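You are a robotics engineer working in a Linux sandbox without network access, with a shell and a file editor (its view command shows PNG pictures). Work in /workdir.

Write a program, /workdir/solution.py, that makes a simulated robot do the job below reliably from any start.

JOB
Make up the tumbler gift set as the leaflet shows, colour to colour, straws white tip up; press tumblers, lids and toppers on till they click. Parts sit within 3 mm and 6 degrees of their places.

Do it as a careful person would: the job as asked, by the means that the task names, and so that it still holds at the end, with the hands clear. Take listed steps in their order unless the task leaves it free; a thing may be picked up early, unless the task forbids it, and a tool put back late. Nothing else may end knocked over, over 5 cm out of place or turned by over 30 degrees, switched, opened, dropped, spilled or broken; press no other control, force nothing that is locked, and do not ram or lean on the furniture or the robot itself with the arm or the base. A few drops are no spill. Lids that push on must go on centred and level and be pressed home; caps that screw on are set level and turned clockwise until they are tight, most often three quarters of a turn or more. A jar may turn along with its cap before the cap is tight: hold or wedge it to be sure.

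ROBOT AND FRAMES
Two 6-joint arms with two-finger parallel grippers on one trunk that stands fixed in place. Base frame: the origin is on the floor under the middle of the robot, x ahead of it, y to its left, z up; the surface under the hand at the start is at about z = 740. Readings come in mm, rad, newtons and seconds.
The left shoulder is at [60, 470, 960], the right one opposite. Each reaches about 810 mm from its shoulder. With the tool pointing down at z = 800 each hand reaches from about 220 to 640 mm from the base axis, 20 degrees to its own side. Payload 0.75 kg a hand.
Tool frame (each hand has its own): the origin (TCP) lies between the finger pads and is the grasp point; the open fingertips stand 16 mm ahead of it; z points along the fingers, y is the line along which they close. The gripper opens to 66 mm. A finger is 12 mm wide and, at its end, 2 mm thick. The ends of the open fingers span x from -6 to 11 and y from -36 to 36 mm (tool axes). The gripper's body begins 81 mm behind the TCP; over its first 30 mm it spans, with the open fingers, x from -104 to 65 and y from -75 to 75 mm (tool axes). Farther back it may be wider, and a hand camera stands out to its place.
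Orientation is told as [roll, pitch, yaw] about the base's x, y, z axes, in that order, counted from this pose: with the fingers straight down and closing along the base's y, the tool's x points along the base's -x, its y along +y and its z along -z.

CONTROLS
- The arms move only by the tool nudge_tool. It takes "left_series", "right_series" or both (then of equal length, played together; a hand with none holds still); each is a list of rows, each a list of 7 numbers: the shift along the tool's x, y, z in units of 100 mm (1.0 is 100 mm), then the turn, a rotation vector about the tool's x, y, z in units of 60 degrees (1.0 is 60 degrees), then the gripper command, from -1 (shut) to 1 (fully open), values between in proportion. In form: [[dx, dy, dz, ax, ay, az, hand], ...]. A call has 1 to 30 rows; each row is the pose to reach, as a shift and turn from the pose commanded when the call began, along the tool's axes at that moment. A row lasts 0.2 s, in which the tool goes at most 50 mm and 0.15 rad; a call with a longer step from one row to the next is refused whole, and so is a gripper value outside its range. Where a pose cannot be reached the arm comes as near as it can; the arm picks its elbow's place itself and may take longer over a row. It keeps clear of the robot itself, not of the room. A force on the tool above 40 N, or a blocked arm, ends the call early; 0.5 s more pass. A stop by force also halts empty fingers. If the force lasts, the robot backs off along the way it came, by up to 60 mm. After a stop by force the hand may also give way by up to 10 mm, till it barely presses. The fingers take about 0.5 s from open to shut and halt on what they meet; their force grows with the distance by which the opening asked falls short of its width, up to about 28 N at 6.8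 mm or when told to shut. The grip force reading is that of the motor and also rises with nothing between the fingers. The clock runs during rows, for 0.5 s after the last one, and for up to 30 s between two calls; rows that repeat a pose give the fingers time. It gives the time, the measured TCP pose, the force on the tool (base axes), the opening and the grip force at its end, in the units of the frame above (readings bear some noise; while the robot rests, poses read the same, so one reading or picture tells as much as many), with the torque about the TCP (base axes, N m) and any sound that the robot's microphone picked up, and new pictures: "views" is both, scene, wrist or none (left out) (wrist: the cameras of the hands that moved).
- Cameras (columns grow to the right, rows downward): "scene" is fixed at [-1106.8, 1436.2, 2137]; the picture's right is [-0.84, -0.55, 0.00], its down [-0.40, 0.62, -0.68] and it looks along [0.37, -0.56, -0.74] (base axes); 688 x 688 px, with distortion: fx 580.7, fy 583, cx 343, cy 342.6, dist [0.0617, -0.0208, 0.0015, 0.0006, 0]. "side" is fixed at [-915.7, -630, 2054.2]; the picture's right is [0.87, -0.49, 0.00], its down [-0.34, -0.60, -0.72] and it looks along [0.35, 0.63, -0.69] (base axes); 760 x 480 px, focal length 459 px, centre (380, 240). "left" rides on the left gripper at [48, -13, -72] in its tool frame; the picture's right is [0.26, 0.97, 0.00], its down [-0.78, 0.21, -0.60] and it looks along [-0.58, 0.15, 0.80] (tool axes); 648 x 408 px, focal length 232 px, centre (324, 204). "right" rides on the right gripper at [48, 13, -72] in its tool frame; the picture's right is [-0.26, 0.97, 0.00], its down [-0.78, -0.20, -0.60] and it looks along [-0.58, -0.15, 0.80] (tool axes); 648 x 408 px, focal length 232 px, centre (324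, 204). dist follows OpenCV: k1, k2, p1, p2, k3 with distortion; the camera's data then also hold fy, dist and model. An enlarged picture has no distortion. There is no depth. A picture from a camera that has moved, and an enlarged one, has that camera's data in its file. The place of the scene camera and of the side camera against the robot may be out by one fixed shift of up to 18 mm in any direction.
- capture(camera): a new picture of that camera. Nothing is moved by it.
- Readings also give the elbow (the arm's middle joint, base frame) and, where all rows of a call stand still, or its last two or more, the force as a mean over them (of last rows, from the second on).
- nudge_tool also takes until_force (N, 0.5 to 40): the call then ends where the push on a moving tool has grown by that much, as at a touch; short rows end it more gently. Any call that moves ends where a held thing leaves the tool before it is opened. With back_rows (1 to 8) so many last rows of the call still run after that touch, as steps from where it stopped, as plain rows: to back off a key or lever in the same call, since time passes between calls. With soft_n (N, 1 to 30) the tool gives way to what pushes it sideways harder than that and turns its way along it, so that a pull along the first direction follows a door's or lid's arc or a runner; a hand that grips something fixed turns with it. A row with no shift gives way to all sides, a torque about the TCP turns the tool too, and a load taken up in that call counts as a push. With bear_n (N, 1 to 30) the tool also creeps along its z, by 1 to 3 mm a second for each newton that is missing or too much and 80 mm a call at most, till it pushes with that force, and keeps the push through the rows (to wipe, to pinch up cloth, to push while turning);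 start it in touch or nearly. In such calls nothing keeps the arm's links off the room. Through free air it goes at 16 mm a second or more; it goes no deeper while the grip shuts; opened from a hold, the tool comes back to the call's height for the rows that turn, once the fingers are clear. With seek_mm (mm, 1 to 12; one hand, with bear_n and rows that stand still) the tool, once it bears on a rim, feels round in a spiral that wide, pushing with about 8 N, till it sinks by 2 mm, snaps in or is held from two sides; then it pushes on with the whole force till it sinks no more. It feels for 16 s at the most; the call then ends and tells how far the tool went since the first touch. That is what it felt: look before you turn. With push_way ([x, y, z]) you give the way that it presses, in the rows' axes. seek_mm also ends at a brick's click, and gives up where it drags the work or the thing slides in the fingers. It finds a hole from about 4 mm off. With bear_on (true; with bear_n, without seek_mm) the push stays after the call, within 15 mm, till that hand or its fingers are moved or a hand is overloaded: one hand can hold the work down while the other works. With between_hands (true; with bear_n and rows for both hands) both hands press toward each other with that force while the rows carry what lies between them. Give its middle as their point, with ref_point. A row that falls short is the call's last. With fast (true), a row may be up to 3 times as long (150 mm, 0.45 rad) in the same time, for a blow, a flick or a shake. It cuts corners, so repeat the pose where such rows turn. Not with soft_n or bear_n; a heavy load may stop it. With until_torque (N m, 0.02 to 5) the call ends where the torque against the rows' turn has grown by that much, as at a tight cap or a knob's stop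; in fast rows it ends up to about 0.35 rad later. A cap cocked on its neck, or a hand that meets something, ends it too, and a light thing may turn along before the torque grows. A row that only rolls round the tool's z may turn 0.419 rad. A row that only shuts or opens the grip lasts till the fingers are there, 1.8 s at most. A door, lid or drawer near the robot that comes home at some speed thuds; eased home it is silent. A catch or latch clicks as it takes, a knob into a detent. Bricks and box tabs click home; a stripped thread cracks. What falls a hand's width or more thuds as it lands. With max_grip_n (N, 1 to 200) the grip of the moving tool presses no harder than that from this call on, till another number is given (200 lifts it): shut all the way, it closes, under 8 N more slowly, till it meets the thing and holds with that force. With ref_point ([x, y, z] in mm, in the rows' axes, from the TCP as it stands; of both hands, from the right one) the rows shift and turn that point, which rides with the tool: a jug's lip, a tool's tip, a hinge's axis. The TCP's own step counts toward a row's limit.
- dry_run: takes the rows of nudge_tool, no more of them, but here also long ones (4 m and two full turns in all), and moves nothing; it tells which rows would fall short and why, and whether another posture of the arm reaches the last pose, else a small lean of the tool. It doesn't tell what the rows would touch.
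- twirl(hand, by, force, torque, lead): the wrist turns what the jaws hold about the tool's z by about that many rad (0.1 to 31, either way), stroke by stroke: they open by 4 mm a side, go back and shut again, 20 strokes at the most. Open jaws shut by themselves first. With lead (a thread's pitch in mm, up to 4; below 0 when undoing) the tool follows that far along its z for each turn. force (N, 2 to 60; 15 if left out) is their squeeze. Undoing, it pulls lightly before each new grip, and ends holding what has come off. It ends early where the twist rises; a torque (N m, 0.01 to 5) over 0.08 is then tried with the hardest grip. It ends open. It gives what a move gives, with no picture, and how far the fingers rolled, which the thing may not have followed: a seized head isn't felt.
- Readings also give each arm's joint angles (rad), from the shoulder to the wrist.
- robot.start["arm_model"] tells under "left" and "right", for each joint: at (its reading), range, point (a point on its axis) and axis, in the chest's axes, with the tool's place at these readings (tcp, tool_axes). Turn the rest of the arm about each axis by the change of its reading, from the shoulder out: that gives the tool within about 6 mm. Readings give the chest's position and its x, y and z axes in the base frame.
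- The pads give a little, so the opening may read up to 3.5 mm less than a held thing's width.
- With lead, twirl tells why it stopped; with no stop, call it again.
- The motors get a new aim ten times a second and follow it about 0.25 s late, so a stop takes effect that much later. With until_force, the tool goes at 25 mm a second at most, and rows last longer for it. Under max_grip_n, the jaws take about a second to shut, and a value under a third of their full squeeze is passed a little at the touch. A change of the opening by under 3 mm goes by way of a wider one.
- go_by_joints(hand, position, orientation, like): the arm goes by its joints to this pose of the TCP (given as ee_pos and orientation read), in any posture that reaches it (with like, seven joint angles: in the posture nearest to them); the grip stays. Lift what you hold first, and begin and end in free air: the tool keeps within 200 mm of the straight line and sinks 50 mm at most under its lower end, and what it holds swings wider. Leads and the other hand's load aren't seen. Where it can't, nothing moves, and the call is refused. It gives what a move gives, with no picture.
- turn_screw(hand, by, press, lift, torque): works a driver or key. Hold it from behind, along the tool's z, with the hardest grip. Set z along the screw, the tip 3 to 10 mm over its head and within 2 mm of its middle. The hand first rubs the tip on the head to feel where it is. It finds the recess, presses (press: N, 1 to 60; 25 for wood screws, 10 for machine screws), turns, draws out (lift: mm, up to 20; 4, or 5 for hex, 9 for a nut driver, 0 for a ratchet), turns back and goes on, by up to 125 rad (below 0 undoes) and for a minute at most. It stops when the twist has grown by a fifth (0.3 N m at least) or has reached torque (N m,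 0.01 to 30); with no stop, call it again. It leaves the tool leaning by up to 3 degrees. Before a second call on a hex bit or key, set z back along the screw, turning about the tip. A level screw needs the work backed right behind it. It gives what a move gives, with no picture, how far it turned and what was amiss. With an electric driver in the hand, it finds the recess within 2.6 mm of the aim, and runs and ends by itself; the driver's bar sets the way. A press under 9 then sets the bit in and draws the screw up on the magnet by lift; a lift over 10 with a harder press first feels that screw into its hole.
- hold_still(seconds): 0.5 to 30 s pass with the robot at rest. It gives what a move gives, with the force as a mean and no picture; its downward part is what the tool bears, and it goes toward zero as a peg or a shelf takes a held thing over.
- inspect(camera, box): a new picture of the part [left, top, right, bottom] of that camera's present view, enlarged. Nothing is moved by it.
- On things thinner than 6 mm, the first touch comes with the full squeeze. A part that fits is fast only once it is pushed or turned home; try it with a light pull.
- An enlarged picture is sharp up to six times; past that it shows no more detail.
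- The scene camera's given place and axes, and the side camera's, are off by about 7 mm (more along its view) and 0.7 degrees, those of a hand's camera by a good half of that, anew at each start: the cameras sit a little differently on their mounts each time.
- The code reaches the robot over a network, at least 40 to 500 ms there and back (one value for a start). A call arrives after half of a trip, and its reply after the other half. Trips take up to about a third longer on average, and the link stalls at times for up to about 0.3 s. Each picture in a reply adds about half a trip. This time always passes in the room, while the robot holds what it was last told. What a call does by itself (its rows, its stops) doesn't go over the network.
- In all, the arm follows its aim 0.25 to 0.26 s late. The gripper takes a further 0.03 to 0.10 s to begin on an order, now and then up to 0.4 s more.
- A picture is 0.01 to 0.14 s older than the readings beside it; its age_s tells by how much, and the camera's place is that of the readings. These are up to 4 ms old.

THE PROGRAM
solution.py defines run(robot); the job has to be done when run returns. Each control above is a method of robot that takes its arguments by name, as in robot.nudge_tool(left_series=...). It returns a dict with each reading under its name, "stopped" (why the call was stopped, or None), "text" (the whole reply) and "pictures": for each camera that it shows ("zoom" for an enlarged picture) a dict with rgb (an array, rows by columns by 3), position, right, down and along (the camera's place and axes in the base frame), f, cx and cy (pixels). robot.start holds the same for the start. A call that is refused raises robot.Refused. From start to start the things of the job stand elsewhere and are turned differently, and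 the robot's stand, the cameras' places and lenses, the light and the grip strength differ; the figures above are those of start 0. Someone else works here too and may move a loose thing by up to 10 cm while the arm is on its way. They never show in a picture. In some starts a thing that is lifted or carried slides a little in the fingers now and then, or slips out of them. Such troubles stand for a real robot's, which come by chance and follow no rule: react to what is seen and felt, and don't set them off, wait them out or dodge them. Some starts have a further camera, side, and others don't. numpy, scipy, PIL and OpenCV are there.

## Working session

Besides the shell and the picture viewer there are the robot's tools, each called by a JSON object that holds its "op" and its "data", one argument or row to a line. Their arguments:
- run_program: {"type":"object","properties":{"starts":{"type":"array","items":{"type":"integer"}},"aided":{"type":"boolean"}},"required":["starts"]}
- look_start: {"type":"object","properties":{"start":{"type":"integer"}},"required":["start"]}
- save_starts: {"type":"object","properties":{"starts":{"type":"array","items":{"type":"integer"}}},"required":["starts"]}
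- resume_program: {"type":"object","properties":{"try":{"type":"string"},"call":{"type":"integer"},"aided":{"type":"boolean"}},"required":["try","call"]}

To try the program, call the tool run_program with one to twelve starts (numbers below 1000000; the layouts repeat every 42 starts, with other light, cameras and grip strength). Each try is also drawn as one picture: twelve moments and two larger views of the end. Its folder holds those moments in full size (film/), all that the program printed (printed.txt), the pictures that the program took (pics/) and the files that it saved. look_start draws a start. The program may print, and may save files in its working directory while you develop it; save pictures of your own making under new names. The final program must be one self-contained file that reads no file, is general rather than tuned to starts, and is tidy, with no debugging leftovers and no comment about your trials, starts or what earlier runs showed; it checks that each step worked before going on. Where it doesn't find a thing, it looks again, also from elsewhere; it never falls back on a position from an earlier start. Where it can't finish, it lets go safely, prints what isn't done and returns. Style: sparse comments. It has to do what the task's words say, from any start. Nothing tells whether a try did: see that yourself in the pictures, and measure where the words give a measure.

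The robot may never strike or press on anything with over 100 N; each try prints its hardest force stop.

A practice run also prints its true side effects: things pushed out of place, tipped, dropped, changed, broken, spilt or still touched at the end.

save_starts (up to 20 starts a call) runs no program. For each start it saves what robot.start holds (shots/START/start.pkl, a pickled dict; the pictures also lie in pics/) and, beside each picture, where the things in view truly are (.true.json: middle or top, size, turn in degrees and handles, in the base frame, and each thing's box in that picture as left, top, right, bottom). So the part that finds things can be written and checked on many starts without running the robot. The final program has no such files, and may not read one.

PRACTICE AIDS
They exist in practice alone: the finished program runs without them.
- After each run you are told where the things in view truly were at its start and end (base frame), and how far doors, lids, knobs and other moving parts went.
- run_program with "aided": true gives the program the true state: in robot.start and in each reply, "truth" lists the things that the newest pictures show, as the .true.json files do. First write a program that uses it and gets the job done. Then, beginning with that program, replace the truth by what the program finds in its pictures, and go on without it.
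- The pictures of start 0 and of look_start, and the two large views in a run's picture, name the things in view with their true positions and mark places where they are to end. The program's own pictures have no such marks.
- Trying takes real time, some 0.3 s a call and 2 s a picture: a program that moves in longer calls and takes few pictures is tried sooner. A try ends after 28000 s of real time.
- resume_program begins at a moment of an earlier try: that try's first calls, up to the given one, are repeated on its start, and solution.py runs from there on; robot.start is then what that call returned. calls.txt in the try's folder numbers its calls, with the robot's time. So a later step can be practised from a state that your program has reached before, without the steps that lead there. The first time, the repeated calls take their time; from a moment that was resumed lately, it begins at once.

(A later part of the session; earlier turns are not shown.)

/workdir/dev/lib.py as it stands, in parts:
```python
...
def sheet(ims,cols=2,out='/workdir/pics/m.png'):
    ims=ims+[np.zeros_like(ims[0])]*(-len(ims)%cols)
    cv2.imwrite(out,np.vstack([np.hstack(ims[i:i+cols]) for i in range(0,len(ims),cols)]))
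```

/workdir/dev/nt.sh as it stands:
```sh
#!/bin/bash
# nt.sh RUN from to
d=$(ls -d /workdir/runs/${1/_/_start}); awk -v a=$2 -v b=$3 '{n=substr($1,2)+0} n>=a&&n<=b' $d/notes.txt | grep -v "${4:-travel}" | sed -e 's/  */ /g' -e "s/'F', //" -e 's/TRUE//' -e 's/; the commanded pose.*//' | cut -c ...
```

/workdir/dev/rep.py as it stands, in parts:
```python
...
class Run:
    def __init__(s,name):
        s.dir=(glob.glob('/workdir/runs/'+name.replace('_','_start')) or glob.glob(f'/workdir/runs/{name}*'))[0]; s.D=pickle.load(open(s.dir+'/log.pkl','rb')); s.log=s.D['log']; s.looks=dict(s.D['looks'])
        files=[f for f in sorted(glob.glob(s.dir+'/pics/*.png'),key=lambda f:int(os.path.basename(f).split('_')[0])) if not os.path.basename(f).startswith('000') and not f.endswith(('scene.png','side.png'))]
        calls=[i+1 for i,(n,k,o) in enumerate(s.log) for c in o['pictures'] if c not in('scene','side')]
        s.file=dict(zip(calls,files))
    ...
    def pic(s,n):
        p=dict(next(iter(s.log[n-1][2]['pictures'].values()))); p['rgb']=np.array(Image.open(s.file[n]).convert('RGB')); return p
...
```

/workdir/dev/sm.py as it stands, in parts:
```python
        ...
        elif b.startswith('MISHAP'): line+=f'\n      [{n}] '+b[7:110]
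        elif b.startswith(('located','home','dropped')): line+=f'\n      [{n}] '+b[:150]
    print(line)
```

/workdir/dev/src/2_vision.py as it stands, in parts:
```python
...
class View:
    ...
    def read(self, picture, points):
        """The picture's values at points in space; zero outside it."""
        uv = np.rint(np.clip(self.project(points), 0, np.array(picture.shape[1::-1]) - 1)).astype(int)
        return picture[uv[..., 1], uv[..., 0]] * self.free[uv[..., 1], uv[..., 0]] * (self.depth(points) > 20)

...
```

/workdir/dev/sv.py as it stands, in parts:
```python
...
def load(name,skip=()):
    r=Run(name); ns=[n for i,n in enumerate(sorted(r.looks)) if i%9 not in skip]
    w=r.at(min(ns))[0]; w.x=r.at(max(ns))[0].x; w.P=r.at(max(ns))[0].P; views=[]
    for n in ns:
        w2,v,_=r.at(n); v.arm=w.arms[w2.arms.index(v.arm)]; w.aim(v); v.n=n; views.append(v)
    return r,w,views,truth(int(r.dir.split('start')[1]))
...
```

{"op": "run_program", "data": {
  "starts": [23,0,1,7],
  "aided": true
}}

```text
start 23: the program ran to its end; ended at 1097 s after 578 calls; force stops 0; side effects: none; picture: runs/010_start23/film.png
truly, at the start (base frame, mm): gift stand middle [527.0, 134.0, 755.0], turned -91.0 degrees; pink boot middle [500.0, 555.0, 753.0], turned -32.0 degrees; pink straw middle [501.0, -176.0, 826.0], turned -92.0 degrees; teal boot middle [543.0, 362.0, 757.0], turned -180.0 degrees; teal straw middle [596.0, -179.0, 826.0], turned -92.0 degrees; purple boot middle [402.0, 355.0, 757.0], turned -9.0 degrees; purple straw middle [406.0, -174.0, 826.0], turned -92.0 degrees; pink skinny tumbler middle [694.0, 496.0, 805.0], turned 74.0 degrees; pink straw lid middle [635.0, 252.0, 749.0], turned 92.0 degrees; pink straw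 topper middle [350.0, -263.0, 752.0], turned 97.0 degrees; teal skinny tumbler middle [481.0, 457.0, 809.0], turned -81.0 degrees; teal straw lid middle [403.0, 161.0, 749.0], turned -116.0 degrees; teal straw topper middle [437.0, -82.0, 756.0], turned 89.0 degrees; purple skinny tumbler middle [410.0, 261.0, 805.0], turned -74.0 degrees; purple straw lid middle [516.0, -61.0, 753.0], turned -111.0 degrees; purple straw topper middle [498.0, -316.0, 752.0], turned -61.0 degrees
truly, at the end (base frame, mm): gift stand middle [527.0, 134.0, 755.0], turned -91.0 degrees; pink boot middle [535.0, 220.0, 775.0], turned 8.0 degrees; pink straw middle [534.0, 221.0, 861.0], turned -161.0 degrees; teal boot middle [534.0, 134.0, 775.0], turned 162.0 degrees; teal straw middle [534.0, 133.0, 861.0], turned -22.0 degrees; purple boot middle [533.0, 49.0, 775.0], turned 50.0 degrees; purple straw middle [532.0, 49.0, 861.0], turned -91.0 degrees; pink skinny tumbler middle [535.0, 220.0, 831.0], turned 33.0 degrees; pink straw lid middle [535.0, 220.0, 897.0], turned 81.0 degrees; pink straw topper middle [534.0, 221.0, 946.0], turned 146.0 degrees; teal skinny tumbler middle [534.0, 134.0, 831.0], turned -119.0 degrees; teal straw lid middle [534.0, 134.0, 897.0], turned -96.0 degrees; teal straw topper middle [534.0, 134.0, 946.0], turned 110.0 degrees; purple skinny tumbler middle [533.0, 49.0, 831.0], turned -64.0 degrees; purple straw lid middle [533.0, 49.0, 897.0], turned -55.0 degrees; purple straw topper middle [532.0, 49.0, 946.0], turned 59.0 degrees
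 not done: []
calls 578 wall 1758 sim 1096.8

start 0: the program ran to its end; ended at 1688 s after 773 calls; force stops 0; side effects: none; picture: runs/010_start0/film.png
truly, at the start (base frame, mm): gift stand middle [475.0, 200.0, 755.0], turned -90.0 degrees; pink boot middle [484.0, 401.0, 757.0], turned 23.0 degrees; pink straw middle [435.0, -126.0, 826.0], turned -90.0 degrees; teal boot middle [355.0, 275.0, 753.0], turned 25.0 degrees; teal straw middle [530.0, -126.0, 826.0], turned -90.0 degrees; purple boot middle [343.0, 464.0, 757.0], turned 113.0 degrees; purple straw middle [340.0, -126.0, 826.0], turned -90.0 degrees; pink skinny tumbler middle [618.0, 534.0, 805.0], turned -15.0 degrees; pink straw lid middle [530.0, -8.0, 753.0], turned -90.0 degrees; pink straw topper middle [601.0, -94.0, 752.0], turned 67.0 degrees; teal skinny tumbler middle [350.0, 582.0, 805.0], turned 171.0 degrees; teal straw lid middle [381.0, -33.0, 753.0], turned 106.0 degrees; teal straw topper middle [388.0, -309.0, 752.0], turned 125.0 degrees; purple skinny tumbler middle [477.0, 520.0, 809.0], turned -38.0 degrees; purple straw lid middle [319.0, 113.0, 749.0], turned 46.0 degrees; purple straw topper middle [577.0, 173.0, 752.0], turned 134.0 degrees
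truly, at the end (base frame, mm): gift stand middle [475.0, 200.0, 755.0], turned -90.0 degrees; pink boot middle [481.0, 287.0, 775.0], turned 57.0 degrees; pink straw middle [482.0, 286.0, 861.0], turned -80.0 degrees; teal boot middle [482.0, 199.0, 775.0], turned 24.0 degrees; teal straw middle [481.0, 199.0, 861.0], turned 18.0 degrees; purple boot middle [481.0, 115.0, 775.0], turned 64.0 degrees; purple straw middle [480.0, 115.0, 861.0], turned -62.0 degrees; pink skinny tumbler middle [481.0, 287.0, 831.0], turned -95.0 degrees; pink straw lid middle [481.0, 287.0, 897.0], turned -149.0 degrees; pink straw topper middle [482.0, 286.0, 946.0], turned 127.0 degrees; teal skinny tumbler middle [482.0, 199.0, 831.0], turned 122.0 degrees; teal straw lid middle [482.0, 199.0, 897.0], turned 106.0 degrees; teal straw topper middle [481.0, 199.0, 946.0], turned -176.0 degrees; purple skinny tumbler middle [481.0, 115.0, 831.0], turned -90.0 degrees; purple straw lid middle [481.0, 115.0, 897.0], turned 76.0 degrees; purple straw topper middle [480.0, 114.0, 946.0], turned 174.0 degrees
the purple boot is not where it was
the pink tumbler is not where it was
the pink tumbler is not where it was
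the pink tumbler was not found
 not done: []
calls 773 wall 2479 sim 1688.0

start 1: the program ran to its end; ended at 1557 s after 622 calls; force stops 0; side effects: none; picture: runs/010_start1/film.png
truly, at the start (base frame, mm): gift stand middle [527.0, 191.0, 755.0], turned 85.0 degrees; pink boot middle [441.0, 460.0, 757.0], turned 27.0 degrees; pink straw middle [462.0, -125.0, 826.0], turned -90.0 degrees; teal boot middle [537.0, 393.0, 757.0], turned -91.0 degrees; teal straw middle [557.0, -125.0, 826.0], turned -90.0 degrees; purple boot middle [620.0, 534.0, 753.0], turned 168.0 degrees; purple straw middle [367.0, -124.0, 826.0], turned -90.0 degrees; pink skinny tumbler middle [330.0, 495.0, 809.0], turned -36.0 degrees; pink straw lid middle [459.0, -183.0, 749.0], turned -141.0 degrees; pink straw topper middle [388.0, -19.0, 756.0], turned -24.0 degrees; teal skinny tumbler middle [332.0, 274.0, 805.0], turned 153.0 degrees; teal straw lid middle [343.0, 62.0, 751.0], turned 104.0 degrees; teal straw topper middle [407.0, -89.0, 756.0], turned -170.0 degrees; purple skinny tumbler middle [419.0, 594.0, 805.0], turned -180.0 degrees; purple straw lid middle [318.0, 152.0, 749.0], turned -165.0 degrees; purple straw topper middle [473.0, 8.0, 756.0], turned -41.0 degrees
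truly, at the end (base frame, mm): gift stand middle [527.0, 191.0, 755.0], turned 85.0 degrees; pink boot middle [514.0, 105.0, 775.0], turned -14.0 degrees; pink straw middle [462.0, -125.0, 826.0], turned -90.0 degrees; teal boot middle [396.0, 412.0, 757.0], turned -148.0 degrees; teal straw middle [557.0, -125.0, 826.0], turned -90.0 degrees; purple boot middle [529.0, 277.0, 775.0], turned 153.0 degrees; purple straw middle [516.0, -146.0, 748.0], turned -90.0 degrees; pink skinny tumbler middle [396.0, 479.0, 771.0], turned 121.0 degrees; pink straw lid middle [459.0, -183.0, 749.0], turned -141.0 degrees; pink straw topper middle [388.0, -19.0, 756.0], turned -24.0 degrees; teal skinny tumbler middle [332.0, 274.0, 805.0], turned 153.0 degrees; teal straw lid middle [343.0, 62.0, 751.0], turned 105.0 degrees; teal straw topper middle [407.0, -89.0, 756.0], turned -170.0 degrees; purple skinny tumbler middle [529.0, 277.0, 831.0], turned 139.0 degrees; purple straw lid middle [529.0, 277.0, 897.0], turned -135.0 degrees; purple straw topper middle [473.0, 8.0, 756.0], turned -41.0 degrees
test drop
test drop
the pink tumbler was not found
the pink tumbler was not found
the pink tumbler was not found
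the teal boot is not where it was
the teal boot is not where it was
the teal boot is not where it was
the right arm was stopped: out of reach
test drop
test drop
the left arm was stopped: out of reach
the left arm was stopped: out of reach
the left arm was stopped: out of reach
the purple straw is not where it was
drop not done: ['teal boot', 'pink tumbler', 'teal tumbler', 'pink lid', 'teal lid', 'pink straw', 'teal straw', 'purple straw', 'pink topper', 'teal topper', 'purple topper']
calls 622 wall 2063 sim 1556.6

start 7: the program ran to its end; ended at 1784 s after 778 calls; force stops 0; side effects: set cup purple on the floor; picture: runs/010_start7/film.png
truly, at the start (base frame, mm): gift stand middle [502.0, -2.0, 755.0], turned -78.0 degrees; pink boot middle [422.0, 209.0, 757.0], turned -90.0 degrees; pink straw middle [433.0, -320.0, 826.0], turned -89.0 degrees; teal boot middle [517.0, 209.0, 757.0], turned -90.0 degrees; teal straw middle [528.0, -318.0, 826.0], turned -89.0 degrees; purple boot middle [354.0, 82.0, 753.0], turned -168.0 degrees; purple straw middle [338.0, -322.0, 826.0], turned -89.0 degrees; pink skinny tumbler middle [314.0, 273.0, 809.0], turned 129.0 degrees; pink straw lid middle [432.0, -411.0, 749.0], turned 30.0 degrees; pink straw topper middle [351.0, -118.0, 752.0], turned -108.0 degrees; teal skinny tumbler middle [330.0, 408.0, 805.0], turned -99.0 degrees; teal straw lid middle [302.0, -26.0, 749.0], turned -10.0 degrees; teal straw topper middle [697.0, -329.0, 752.0], turned -73.0 degrees; purple skinny tumbler middle [450.0, 316.0, 809.0], turned -63.0 degrees; purple straw lid middle [337.0, -489.0, 749.0], turned 105.0 degrees; purple straw topper middle [368.0, -294.0, 756.0], turned -3.0 degrees
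truly, at the end (base frame, mm): gift stand middle [524.0, -28.0, 755.0], turned -78.0 degrees; pink boot middle [414.0, 313.0, 757.0], turned -26.0 degrees; pink straw middle [432.0, -327.0, 826.0], turned -91.0 degrees; teal boot middle [334.0, 649.0, 753.0], turned 140.0 degrees; teal straw middle [527.0, -328.0, 826.0], turned -91.0 degrees; purple boot middle [547.0, -110.0, 775.0], turned 171.0 degrees; purple straw middle [337.0, -326.0, 826.0], turned -91.0 degrees; pink skinny tumbler middle [325.0, 279.0, 809.0], turned 160.0 degrees; pink straw lid middle [432.0, -411.0, 749.0], turned 30.0 degrees; pink straw topper middle [351.0, -118.0, 752.0], turned -108.0 degrees; teal skinny tumbler middle [330.0, 408.0, 805.0], turned -99.0 degrees; teal straw lid middle [302.0, -26.0, 749.0], turned -10.0 degrees; teal straw topper middle [697.0, -329.0, 752.0], turned -73.0 degrees; purple skinny tumbler middle [495.0, 530.0, 27.0], turned 39.0 degrees; purple straw lid middle [337.0, -489.0, 749.0], turned 105.0 degrees; purple straw topper middle [368.0, -299.0, 756.0], turned -5.0 degrees
test drop
the pink boot was not found
the pink boot was not found
the pink boot was not found
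test drop
the purple tumbler was not found
the purple tumbler is not where it was
the purple tumbler is not where it was
the stand is not where it was
the stand was not found
the stand is not where it was
the stand was not found
the stand was not found
the stand was not found
flip not done: ['pink boot', 'teal boot', 'pink tumbler', 'teal tumbler', 'purple tumbler', 'pink lid', 'teal lid', 'purple lid', 'pink straw', 'teal straw', 'purple straw', 'pink topper', 'teal topper', 'purple topper']
calls 778 wall 2405 sim 1783.7
```

```bash
cd /workdir; sed -i "s/elif b.startswith(('located','home','dropped'))/elif b.startswith(('located','dropped'))/" dev/sm.py; python3 dev/sm.py 010_23 010_0 | cut -c1-170; grep -h "home?.*topp\|review" runs/010_start23/notes.txt | sed 's/  */ /g' | cut -c1-130
```

```text
== 010_start23
 44 pu boot l c3.1 t20 o0.7
 73 te boot l c1.5 t11 o0.7
102 pi boot l c4.5 t20 o0.7
132 pu tumb l c0.8 t20 o1.2 A(0,-1,t0) SNAP p14 P(0,0,t0) L(0,0,t0)
164 te tumb l c0.0 t10 o1.1 A(0,1,t0) SNAP L(0,0,t0)
194 pi tumb l c1.3 t20 o1.2 A(0,-1,t0) SNAP p11 P(0,0,t0) L(0,0,t0)
226 pu lid r c3.5 t40 o1.0 A(0,0,t0) SNAP p11 P(-1,-1,t1) !rtum L(0,0,t0)
261 te lid l c0.3 t10 o0.7 A(0,1,t0) SNAP p10 P(0,0,t0) L(0,0,t0)
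295 pi lid l c8.0 t10 o0.7 A(0,1,t0) SNAP L(0,0,t0)
329 pu stra l c2.5 t50 o6.4 A(0,0,t0) L(1,-1,t1)
360 te stra r c7.8 t-50 VIA o5.3 A(0,-1,t0) L(1,0,t0)
404 pi stra l c9.2 t70 o5.5 o1.5 A(0,-1,t1) A(0,0,t0) !lstr L(-1,0,t0)
449 pu topp r c6.5 t40 o1.7 A(-1,2,t1) SNAP L(1,0,t0)
485 te topp l c0.8 t30 o1.2 A(-1,0,t0) SNAP p9 P(-1,1,t1) L(0,1,t1)
520 pi topp r c2.2 t-0 VIA
537 pi topp l c0.0 t10 o1.0 A(0,0,t1) SNAP L(0,0,t0)
== 010_start0
 44 pu boot l c2.4 t0 !lboo
      [47] purple boot: the purple boot is not where it was
      [61] located purple boot [403.7 416.  756.8] [  0.    0.1 100. ] TRUE [410.0, 416.0, 757.0] z[744.0, 770.0] tilt 0 yaw 114.0
 61 pu boot l c1.8 t0 o0.6
 90 te boot l c1.8 t0 o0.5
119 pi boot l c1.9 t10 o0.7
149 pu tumb l c0.0 t10 o1.2 A(-1,1,t0) SNAP p10 P(0,0,t0) L(0,0,t0)
183 te tumb l c0.0 t10 o1.2 A(0,-1,t0) SNAP p12 P(0,1,t0) L(0,0,t0)
216 pi tumb l c0.0 t10 !ltum
      [219] pink tumbler: the pink tumbler is not where it was
      [281] located pink tumbler [611.9 535.2 805.5] [ -1.4  -1.  100. ] TRUE [618.0, 534.0, 805.0] z[740.0, 870.0] tilt 0 yaw -15.0
281 pi tumb l c0.3 t10 !ltum
      [283] pink tumbler: the pink tumbler is not where it was
      [345] pink tumbler: the pink tumbler was not found
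      [407] located pink tumbler [611.6 535.3 805.1] [ -0.3  -0.4 100. ] TRUE [618.0, 534.0, 805.0] z[740.0, 870.0] tilt 0 yaw -15.0
407 pi tumb l c0.4 t10 o1.3 A(2,1,t0) SNAP p11 P(0,0,t0) L(0,0,t0)
440 pu lid l c0.4 t10 o0.7 A(-1,0,t0) SNAP p11 P(0,0,t0) L(0,0,t0)
473 te lid l c0.1 t10 o0.7 A(0,0,t0) SNAP p13 P(0,0,t0) L(0,0,t0)
507 pi lid l c4.0 t40 o0.9 A(1,-1,t0) SNAP p13 P(0,0,t1) L(0,0,t0)
540 pu stra l c0.3 t30 o5.3 A(0,0,t0) L(0,0,t0)
570 te stra l c5.9 t60 o6.6 o1.4 A(1,-1,t0) L(0,0,t0)
605 pi stra l c2.1 t40 o6.0 A(0,-1,t0) L(0,0,t0)
636 pu topp l c15.5 t40 o1.6 A(0,0,t0) SNAP L(0,0,t0)
666 te topp r c2.2 t-0 VIA
683 te topp l c0.0 t10 o1.0 !rstr A(0,0,t0) SNAP L(0,0,t0)
714 pi topp r c2.6 t20 VIA
731 pi topp l c0.0 t10 o1.0 A(0,0,t0) SNAP L(0,0,t0)
[485] home? purple topper aside 0.3 high -0.2 lean 0.4 True [-0.6 0.3 13.3]
[520] home? teal topper aside 0.3 high -0.1 lean 0.7 True [ 0.2 0. 13.4]
[567] home? pink topper aside 0.2 high -0.2 lean 0.5 True [-0.4 0.3 13.2]
[577] review stand ['40 0.88 0', '104 0.92 1', '105 0.94 1', '91 0.98 0']
[577] review pink boot ['5 0.00 0', '9 1.00 1', '7 0.86 0', '3 0.00 0']
[577] review teal boot ['4 0.00 0', '9 0.78 0', '8 0.75 0', '12 0.83 0']
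[577] review purple boot ['3 0.00 0', '8 0.38 0', '8 0.88 0', '8 0.75 0']
[577] review pink tumbler ['55 0.80 0', '65 0.74 1', '40 0.88 0', '22 0.82 0']
[577] review teal tumbler ['31 0.77 2', '44 0.91 0', '64 0.81 1', '65 0.86 0']
[577] review purple tumbler ['20 0.85 1', '40 0.93 1', '65 0.85 1', '66 0.86 0']
[577] review pink lid ['46 0.98 0', '44 0.98 0', '34 1.00 1', '33 1.00 0']
[577] review teal lid ['30 1.00 0', '39 0.97 1', '41 0.98 1', '40 1.00 0']
[577] review purple lid ['15 0.93 1', '35 1.00 1', '44 0.93 1', '52 1.00 0']
[577] review pink straw ['8 0.88 0', '12 0.83 0', '4 0.00 0', '4 0.00 0']
[577] review teal straw ['10 0.80 0', '12 0.83 0', '12 0.83 1', '14 0.79 0']
[577] review purple straw ['1 0.00 0', '4 0.00 0', '14 0.71 1', '14 0.71 0']
[577] review pink topper ['42 0.93 1', '40 1.00 0', '38 0.97 0', '38 0.95 0']
[577] review teal topper ['39 0.95 0', '37 0.97 1', '38 0.95 0', '37 0.97 0']
[577] review purple topper ['36 1.00 0', '36 1.00 1', '43 0.98 1', '40 1.00 0']
```

```bash
cd /workdir; python3 dev/sm.py 010_1 010_7 | cut -c1-170
```

```text
== 010_start1
 44 pi boot l c2.0 t2
      [55] dropped test 5 19 [445.7 460.7 856. ]
      [58] pink boot: test drop
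      [59] dropped pink boot [452.8 447.6 837.2]
      [72] located pink boot [439.1 459.2 757.1] [  0.2  -0.1 100. ] TRUE [439.0, 462.0, 757.0] z[744.0, 770.0] tilt 0 yaw 27.0
 72 pi boot l c2.0 t0 o0.7
101 pi tumb l c0.0 t10
      [111] dropped test 13 15 [529.7 206.3 944.7]
      [114] pink tumbler: test drop
      [115] dropped pink tumbler [520.6 129.6 824.8]
      [192] pink tumbler: the pink tumbler was not found
      [264] pink tumbler: the pink tumbler was not found
      [336] pink tumbler: the pink tumbler was not found
338 te boot l c8.5 t-40 !lboo
      [340] teal boot: the teal boot is not where it was
      [354] located teal boot [537.  389.9 756.8] [ -0.   -0.3 100. ] TRUE [538.0, 393.0, 757.0] z[744.0, 770.0] tilt 0 yaw -89.0
354 te boot l c8.6 t-40 !lboo
      [356] teal boot: the teal boot is not where it was
      [370] located teal boot [533.8 390.3 757.6] [  -0.2    0.3 -100. ] TRUE [535.0, 394.0, 757.0] z[744.0, 770.0] tilt 0 yaw -89.0
370 te boot l c18.6 t-160 VIA !lboo
      [372] teal boot: the teal boot is not where it was
      [386] located teal boot [562.8 392.2 757.7] [  -0.1    0.1 -100. ] TRUE [564.0, 396.0, 757.0] z[744.0, 770.0] tilt 0 yaw -120.0
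386 te boot l c18.5 t-160 VIA
      [400] teal boot: the right arm was stopped: out of reach
406 pu boot l c1.5 t10 o0.7
436 pu tumb l c0.0 t10 o1.4 A(0,0,t0) SNAP p13 P(0,0,t0) L(0,0,t0)
468 pu lid l c0.4 t0
      [478] dropped test 6 15 [322.1 142.6 915.3] THUD
      [481] purple lid: test drop
      [482] dropped purple lid [313.6 149.1 912. ]
      [502] located purple lid [317.  143.6 749. ] [  0.4   0.1 100. ] TRUE [320.0, 147.0, 749.0] z[740.0, 758.0] tilt 0 yaw -165.0
502 pu lid l c0.2 t0 o0.8 A(0,-1,t0) SNAP L(0,0,t0)
533 pu stra l c1.2 t30
      [543] dropped test 13 26 [ 397.4   36.2 1005.8]
      [546] purple straw: test drop
      [547] dropped purple straw [428.7  92.6 862.4]
      [567] located purple straw [404.5  49.5 753.6] [-52.9 -83.8  13.3] TRUE [408.0, 53.0, 755.0] z[740.0, 769.0] tilt 97 yaw 27.0
567 pu stra r c3.4 t-80 VIA !rstr !rstr
      [581] purple straw: the left arm was stopped: out of reach !rstr
      [589] purple straw: the left arm was stopped: out of reach !rstr
      [597] purple straw: the left arm was stopped: out of reach !rstr THUD !rstr
      [608] None: the purple straw is not where it was
== 010_start7
 44 pi boot l c1.7 t10
      [56] dropped test flip [408. 216. 892.] THUD
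      [59] pink boot: test drop
      [60] dropped pink boot [423.  226.6 900.9]
      [144] pink boot: the pink boot was not found
      [228] pink boot: the pink boot was not found
      [312] pink boot: the pink boot was not found
314 pu boot r c1.5 t20 o0.8
343 pu tumb l c6.4 t50
      [355] dropped test flip [330.  96. 837.]
      [358] purple tumbler: test drop
      [359] dropped purple tumbler [366.  194.7 879.6]
      [441] purple tumbler: the purple tumbler was not found
      [525] located purple tumbler [464.1 214.1 790.5] [-88.   32.  -34.9] TRUE [468.0, 217.0, 790.0] z[742.0, 839.0] tilt 70 yaw -109.0
525 pu tumb l c8.2 t130 VIA !ltum !ltum !rtum
      [540] purple tumbler: the purple tumbler is not where it was !ltum !rtum
      [546] purple tumbler: the purple tumbler is not where it was THUD
551 te boot l c3.1 t21 !lsta o1.4 !lsta !rsta
      [567] teal boot: the stand is not where it was
      [602] teal boot: the stand was not found !lsta o2.6 !lsta !rsta
      [609] teal boot: the stand is not where it was
      [644] teal boot: the stand was not found
      [713] None: the stand was not found
      [775] None: the stand was not found
```

```bash
cd /workdir; dev/nt.sh 010_0 216 283 travel | cut -c1-230; dev/nt.sh 010_0 407 412; python3 dev/rep.py 010_0 219 283 409 224
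```

```text
[216] left est off [-0.5 -0.5 -0. ] lean [0.1 0.2] click ([-2.9, 1.4, -2.5], 0.0) 66.1  [482.0, 199.0, 831.0] z[766.0, 896.0] tilt 0 base [482.0, 199.0, 775.0] z[762.0, 788.0] t0
[216] home? teal tumbler aside 0.7 high -0.0 lean 0.2 True [-0.5 -0.2 65. ]
[216] pink tumbler: left cost 0.0 tilt 10 yaw 10 h 109 axis z 1.00 None None
[219] look l f487 pink tumbler 225 0.18 3 !!
[219] MISHAP pink tumbler: the pink tumbler is not where it was
[227] sightings 0.19 [ 530.9 -600.3 895.8] [ 0.1 -1. -0.1] 0.12 [677. 137.9 800.7] [-0.2 0.8 0.5] 0.56 [607.3 535.5 811. ] [ 0.2 0. -1. ] 0.01 [682.6 99.7 774.5] [0.4 0.9 0.1] 0.15 [548.5 530.7 877.9]
[233] pose 0.64 merit -334 [610.7 529.1 815. ] [-0.1 -0.1 1. ] ['234 0.13', '234 0.36', '234 0.29']
[233] pose 0.64 merit -270 [610.3 532.1 812.9] [ 0.1 0.1 -1. ] ['143 0.15', '142 0.11', '135 0.28']
[274] sightings 0.65 [618.2 536.2 809.5] [-0.1 -0. 1. ] 0.43 [700. 719.1 835.2] [-0.7 -0.6 0.2]
[281] pose 0.66 merit -130 [612.8 536.2 807.1] [ 0.1 0. -1. ] ['132 0.29', '140 0.54', '142 0.20']
[281] pose 0.66 merit 366 [611.9 535.2 805.5] [-0. -0. 1.] ['233 0.67', '233 0.82', '232 0.80']
[281] located pink tumbler [611.9 535.2 805.5] [ -1.4 -1. 100. ]  [618.0, 534.0, 805.0] z[740.0, 870.0] tilt 0 yaw -15.0
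[281] pink tumbler: left cost 0.3 tilt 10 yaw -40 h 109 axis z 1.00 None None
[283] look l f521 pink tumbler 225 0.15 1 !!
[283] MISHAP pink tumbler: the pink tumbler is not where it was
[407] pose 0.66 merit 519 [611.6 535.3 805.1] [-0. -0. 1.] ['231 0.86', '234 0.88', '232 0.87']
[407] pose 0.66 merit -204 [614.6 537.5 811.6] [ 0.1 -0. -1. ] ['132 0.18', '132 0.42', '144 0.15']
[407] located pink tumbler [611.6 535.3 805.1] [ -0.3 -0.4 100. ]  [618.0, 534.0, 805.0] z[740.0, 870.0] tilt 0 yaw -15.0
[407] pink tumbler: left cost 0.4 tilt 10 yaw 60 h 109 axis z 1.00 None None
[409] look l f458 pink tumbler 225 0.72 1
[411] look l f442 pink tumbler 228 0.87 3
[411] servo [ 0.1 -0.6 -0.6]
219 [('pink tumbler', Fit(seen=225, share=np.float64(0.18222222222222223), surprise=np.float64(3.0468871149417494)))]
283 [('pink tumbler', Fit(seen=225, share=np.float64(0.1511111111111111), surprise=np.float64(1.323620030392504)))]
409 [('pink tumbler', Fit(seen=225, share=np.float64(0.7155555555555555), surprise=np.float64(1.3332673128089796)))]Traceback (most recent call last):
  File "/workdir/dev/rep.py", line 30, in <module>
    w,v,ts=r.at(n); print(n,[(str(t),w.fit(v,t)) for t in ts])
           ~~~~^^^
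  File "/workdir/dev/rep.py", line 18, in at
    d=pickle.loads(s.looks[n]); arms=[]
                   ~~~~~~~^^^
KeyError: 224
```

View /workdir/pics/m.png

```text
The path /workdir/pics/m.png does not exist. Please provide a valid path.
```

```bash
cd /workdir; python3 dev/rep.py 010_0 219 283 409 231 >/dev/null
```

```text
(no output)
```

View /workdir/pics/m.png

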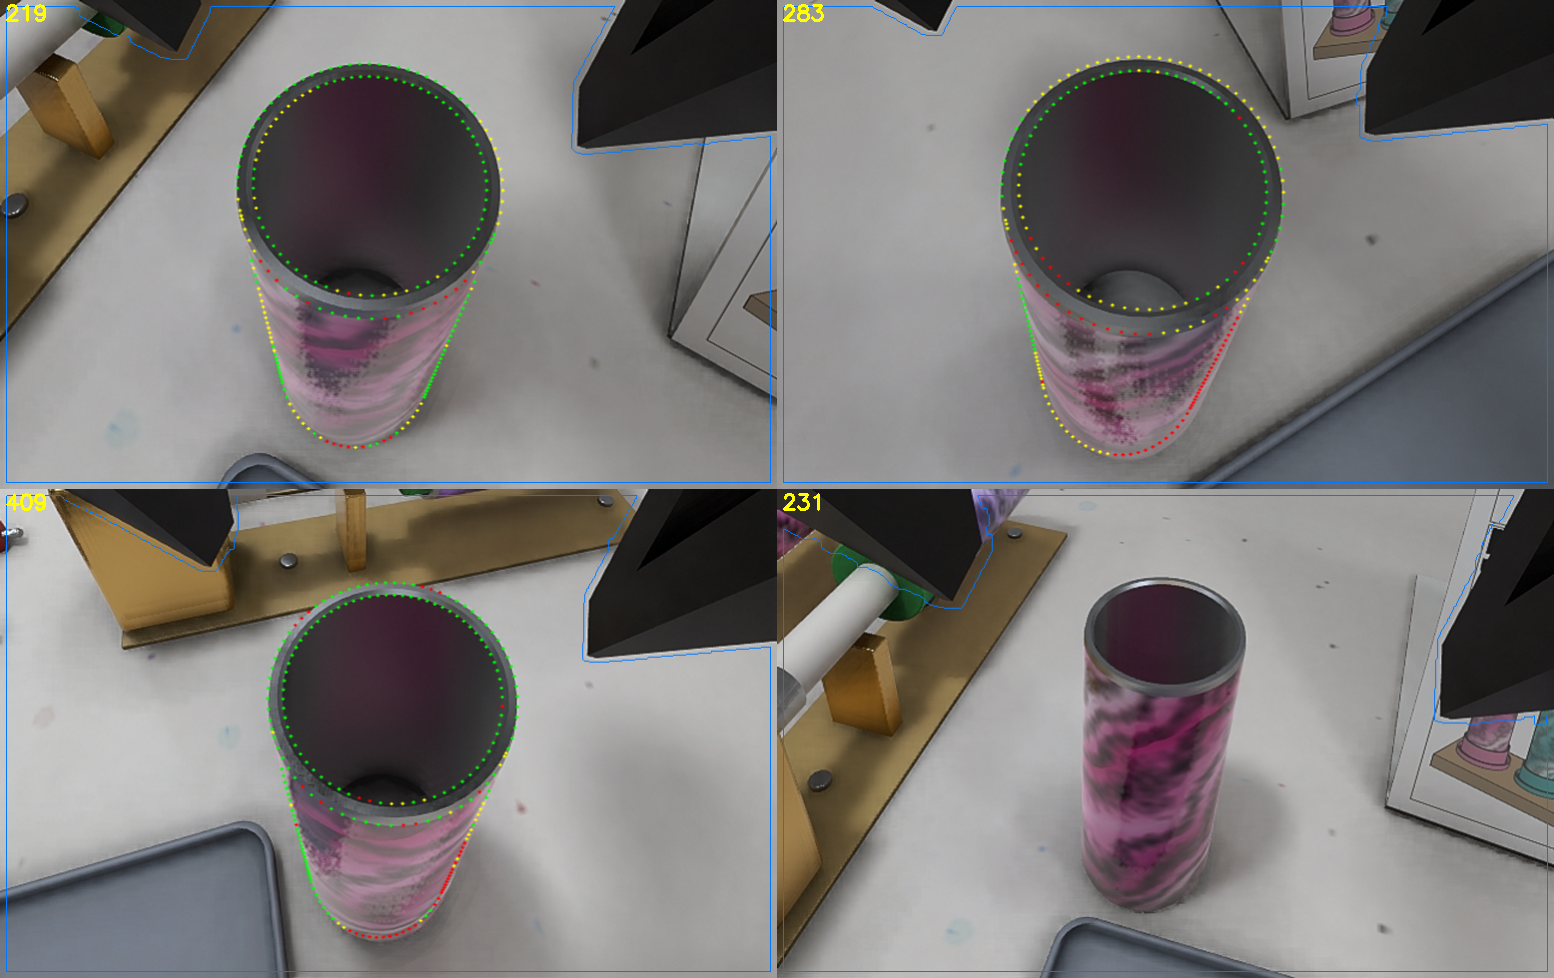

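```bash
cd /workdir; dev/nt.sh 010_1 111 192 travel | cut -c1-330; echo; dev/nt.sh 010_7 56 144 travel | cut -c1-330; cat > dev/tt.py <<'EOF'
# true track of a thing: tt.py RUN name
import sys,pickle,glob
D=pickle.load(open(glob.glob('/workdir/runs/'+sys.argv[1].replace('_','_start'))[0]+'/log.pkl','rb'))
for name in sys.argv[2:]:
  last=None; print(name)
  for i,(n,k,o) in enumerate(D['log']):
    for t in o.get('truth') or []:
        if all(x in t['name'] for x in name.split(':')) and (name.endswith('straw')==t['name'].endswith('straw')):
            c=(t['centre'],t['tilt'])
            if last is None or max(abs(a-b) for a,b in zip(c[0],last[0]))>2 or abs(c[1]-last[1])>4: print(f"{i+1}:{[int(x) for x in c[0]]}t{c[1]}",end=' '); last=c
  print()
EOF
python3 dev/tt.py 010_1 pink:tumbler teal:boot; python3 dev/tt.py 010_7 pink:boot purple:tumbler stand teal:boot
```

```text
[111] look l f232 pink tumbler 172 0.87 1
[111] held cost 0.0 tilt 10 h 109 None None None
[111] dropped test 13 15 [529.7 206.3 944.7]
[114] MISHAP pink tumbler: test drop
[115] dropped pink tumbler [520.6 129.6 824.8]
[125] sightings 0.50 [554.5 346.8 773.4] [ 0.2 1. -0. ] 0.35 [547.1 398.9 768.6] [ 0.5 0.9 -0. ]
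[132] pose 0.77 merit -270 [549.6 336.3 776.6] [-0.1 -1. 0.1] ['110 0.25', '136 0.21', '230 0.20']
[132] pose 0.77 merit -229 [550. 339.7 776.4] [ 0.1 1. -0. ] ['192 0.27', '122 0.10', '129 0.34']
[132] pose 0.66 merit -425 [538. 332.8 809.6] [-0.3 0.2 0.9] ['169 0.24', '219 0.08', '227 0.16']
[138] pose 0.73 merit -264 [554.3 345.3 771.3] [0. 1. 0.] ['168 0.12', '140 0.18', '126 0.31']
[138] pose 0.72 merit -240 [554.4 331.7 773.1] [ 0.1 -1. -0.1] ['74 0.07', '79 0.13', '127 0.04']
[138] pose 0.69 merit -204 [535.8 334.2 776. ] [-0.2 -1. 0. ] ['80 0.10', '77 0.29', '149 0.14']
[179] sightings 0.69 [553.3 339.4 775.6] [ 0. 1. -0.] 0.15 [580.7 432.8 766. ] [-0.2 -1. -0. ] 0.66 [543.4 314.1 779.2] [ 0.4 0.9 -0. ]
[186] pose 0.85 merit -256 [547.1 326.2 779. ] [0.1 1. 0.1] ['185 0.36', '167 0.16', '136 0.17']
[186] pose 0.85 merit -257 [549.6 321.3 775.3] [-0.1 -1. -0. ] ['111 0.25', '140 0.15', '154 0.16']
[186] pose 0.74 merit -234 [517.4 305. 778.9] [-0.8 -0.6 0.1] ['110 0.15', '100 0.09', '82 0.05']
[186] pose 0.72 merit -264 [516.5 309.8 776. ] [ 0.9 0.5 -0.1] ['138 0.11', '97 0.08', '89 0.08']
[192] pose 0.85 merit -285 [548.3 328.5 778.2] [0.1 1. 0.1] ['203 0.30', '167 0.18', '127 0.12']
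[192] pose 0.85 merit -293 [548.2 325.6 778.3] [-0.1 -1. -0.1] ['123 0.24', '139 0.09', '159 0.14']
[192] pose 0.76 merit -489 [528. 309.3 809.9] [-0.5 0.2 0.8] ['234 0.17', '214 0.09', '227 0.15']
[192] pose 0.75 merit -382 [514.9 298.8 774. ] [ 0.8 0.5 -0. ] ['212 0.09', '124 0.02', '98 0.04']
[192] pose 0.75 merit -325 [514.8 292.2 767.4] [-0.9 -0.4 0. ] ['124 0.10', '174 0.11', '113 0.10']
[192] pose 0.74 merit -247 [535.9 306. 805.8] [ 0.4 -0. -0.9] ['119 0.26', '116 0.06', '132 0.17']
[192] MISHAP pink tumbler: the pink tumbler was not found

[56] dropped test flip [408. 216. 892.]
[57] TEXT None ['heard: thud']
[59] MISHAP pink boot: test drop
[60] dropped pink boot [423. 226.6 900.9]
[71] sightings 0.37 [ 506.8 -554. 919.9] [-1. -0.1 0. ] 0.82 [396.5 305. 770.4] [-0.9 -0.5 0.1] -0.05 [ 766.5 -257.2 769.3] [ 0.8 0.6 -0. ]
[78] pose 0.91 merit -86 [396.1 305.7 769.3] [-0.8 -0.6 0.1] ['98 0.45', '100 0.19', '36 0.31']
[78] pose 0.91 merit -103 [395. 304.5 772. ] [ 0.8 0.6 -0.1] ['98 0.46', '102 0.19', '33 0.03']
[78] pose 0.89 merit -149 [407.4 303.2 767. ] [-0.1 1. -0. ] ['76 0.18', '69 0.01', '34 0.00']
[78] pose 0.89 merit -144 [407.4 303.2 767.2] [ 0.1 -1. -0. ] ['67 0.16', '71 0.01', '30 0.00']
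[78] pose 0.84 merit -102 [400.6 306. 767.8] [-0.1 -0.1 1. ] ['74 0.11', '95 0.32', '23 0.30']
[78] pose 0.84 merit -106 [399.1 305.9 767.7] [ 0. 0.1 -1. ] ['74 0.09', '94 0.30', '24 0.33']
[85] pose 0.14 merit -300 [ 504.6 -565.4 914.7] [-1. -0. -0.] ['104 0.05', '102 0.00', '104 0.00']
[85] pose 0.14 merit -310 [ 504.3 -551.6 918.3] [1. 0. 0.] ['106 0.00', '102 0.00', '102 0.00']
[127] sightings 0.88 [396.3 305. 772.1] [-0.5 -0.9 0. ] 0.43 [524.9 -89.8 757.9] [-0.2 -0. -1. ] 0.36 [765.7 567. 808.4] [-0.3 1. 0. ] 0.16 [316.1 359.5 898.6] [-0.9 -0.5 0. ]
[134] pose 0.94 merit -96 [397.6 305.4 771.7] [-0.6 -0.8 -0. ] ['87 0.43', '106 0.17', '35 0.31']
[134] pose 0.93 merit -93 [396.9 305.9 771.5] [ 0.7 0.7 -0. ] ['87 0.43', '106 0.20', '36 0.28']
[134] pose 0.93 merit -174 [395.8 303.9 772.9] [-1. -0.3 0. ] ['98 0.11', '106 0.12', '36 0.25']
[134] pose 0.92 merit -139 [405. 304.6 771.6] [-0.1 1. -0. ] ['81 0.21', '97 0.19', '31 0.00']
[134] pose 0.92 merit -164 [406.4 304.7 770. ] [ 0.2 -1. -0. ] ['80 0.19', '92 0.10', '40 0.00']
[134] pose 0.87 merit -100 [397.5 305.2 770.4] [-0. -0. 1.] ['88 0.09', '102 0.40', '28 0.36']
[134] pose 0.87 merit -98 [397.9 305.2 770.6] [ 0. 0. -1.] ['88 0.09', '103 0.42', '29 0.34']
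[144] pose 0.59 merit -267 [525.1 -89.9 758.1] [-0.2 -0. -1. ] ['69 0.04', '76 0.03', '70 0.00', '68 0.04']
[144] pose 0.59 merit -277 [524.6 -90. 757.7] [0.2 0. 1. ] ['73 0.04', '76 0.05', '72 0.00', '74 0.03']
[144] pose 0.56 merit -276 [521.4 -90.7 769.2] [-0.9 0.4 0.2] ['67 0.03', '69 0.00', '76 0.00', '70 0.01']
[144] pose 0.55 merit -341 [519.9 -84.3 770.2] [ 1. 0.1 -0.1] ['90 0.00', '79 0.00', '90 0.00', '90 0.04']
[144] pose 0.55 merit -364 [512.1 -88.3 769. ] [0.6 0.8 0.1] ['104 0.03', '91 0.00', '84 0.01', '99 0.03']
[144] pose 0.55 merit -371 [516.5 -83.4 768. ] [-0.6 -0.8 -0. ] ['96 0.01', '92 0.00', '95 0.00', '98 0.04']
[144] pose 0.54 merit -357 [517.1 -86.7 768.2] [ 0.2 -1. -0. ] ['95 0.00', '96 0.01', '88 0.00', '84 0.02']
[144] pose 0.53 merit -353 [516. -84.5 770.9] [-0.3 0.9 -0.1] ['96 0.00', '85 0.01', '90 0.00', '88 0.02']
[144] MISHAP pink boot: the pink boot was not found
pink:tumbler
1:[330, 495, 809]t0 110:[330, 495, 837]t0 112:[534, 303, 826]t44 113:[543, 342, 796]t90 355:[542, 336, 796]t91 359:[541, 340, 796]t90 371:[540, 355, 802]t103 375:[398, 476, 770]t90 405:[397, 479, 770]t90 
teal:boot
1:[537, 393, 757]t0 355:[538, 389, 763]t13 359:[535, 394, 757]t0 371:[563, 396, 757]t0 394:[566, 395, 787]t1 396:[480, 164, 1007]t31 397:[299, 2, 930]t63 403:[401, 411, 808]t20 404:[401, 411, 768]t20 405:[397, 412, 757]t0 
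pink:boot
1:[422, 209, 757]t0 53:[424, 208, 786]t1 55:[417, 303, 949]t61 56:[417, 223, 895]t114 57:[396, 307, 774]t52 354:[414, 313, 757]t0 
purple:tumbler
1:[450, 316, 809]t0 352:[451, 315, 839]t0 354:[415, 255, 995]t79 355:[349, 140, 856]t111 356:[468, 217, 790]t70 534:[468, 217, 819]t69 536:[420, 58, 815]t31 537:[319, -75, 854]t96 543:[323, -74, 855]t96 548:[311, 88, 848]t50 549:[309, 87, 809]t50 550:[173, 77, 543]t139 551:[495, 530, 27]t90 
stand
1:[502, -2, 755]t0 536:[524, -28, 755]t0 
teal:boot
1:[517, 209, 757]t0 561:[518, 208, 788]t0 563:[508, -1, 808]t0 570:[327, 502, 1033]t21 605:[507, -2, 811]t0 611:[507, 0, 808]t0 612:[326, 502, 1034]t20 647:[333, 648, 790]t1 649:[334, 648, 753]t1 
```

```bash
cd /workdir; cat > dev/raw.py <<'EOF'
# raw.py RUN:n ...  raw pictures (nearest later look)
import sys; _a=sys.argv; sys.argv=['x']; __name__='x'
exec(open('/workdir/dev/rep.py').read()); R={}; ims=[]; k=float(os.environ.get('K',.8))
for a in _a[1:]:
    if ':' in a: name,a=a.split(':')
    r=R.get(name) or R.setdefault(name,Run(name)); n=min(x for x in r.file if x>=int(a))
    im=cv2.resize(r.pic(n)['rgb'],(int(648*k),int(408*k)),interpolation=cv2.INTER_AREA)[::-1,::-1,::-1].copy(); cv2.putText(im,f'{name} {n}',(5,20),0,.6,(0,255,255),2); ims.append(im)
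sheet(ims,int(os.environ.get('C',3)))
EOF
python3 dev/raw.py 010_7:73 75 77 010_1:127 129 131 340 366 368
```

```text
(no output)
```

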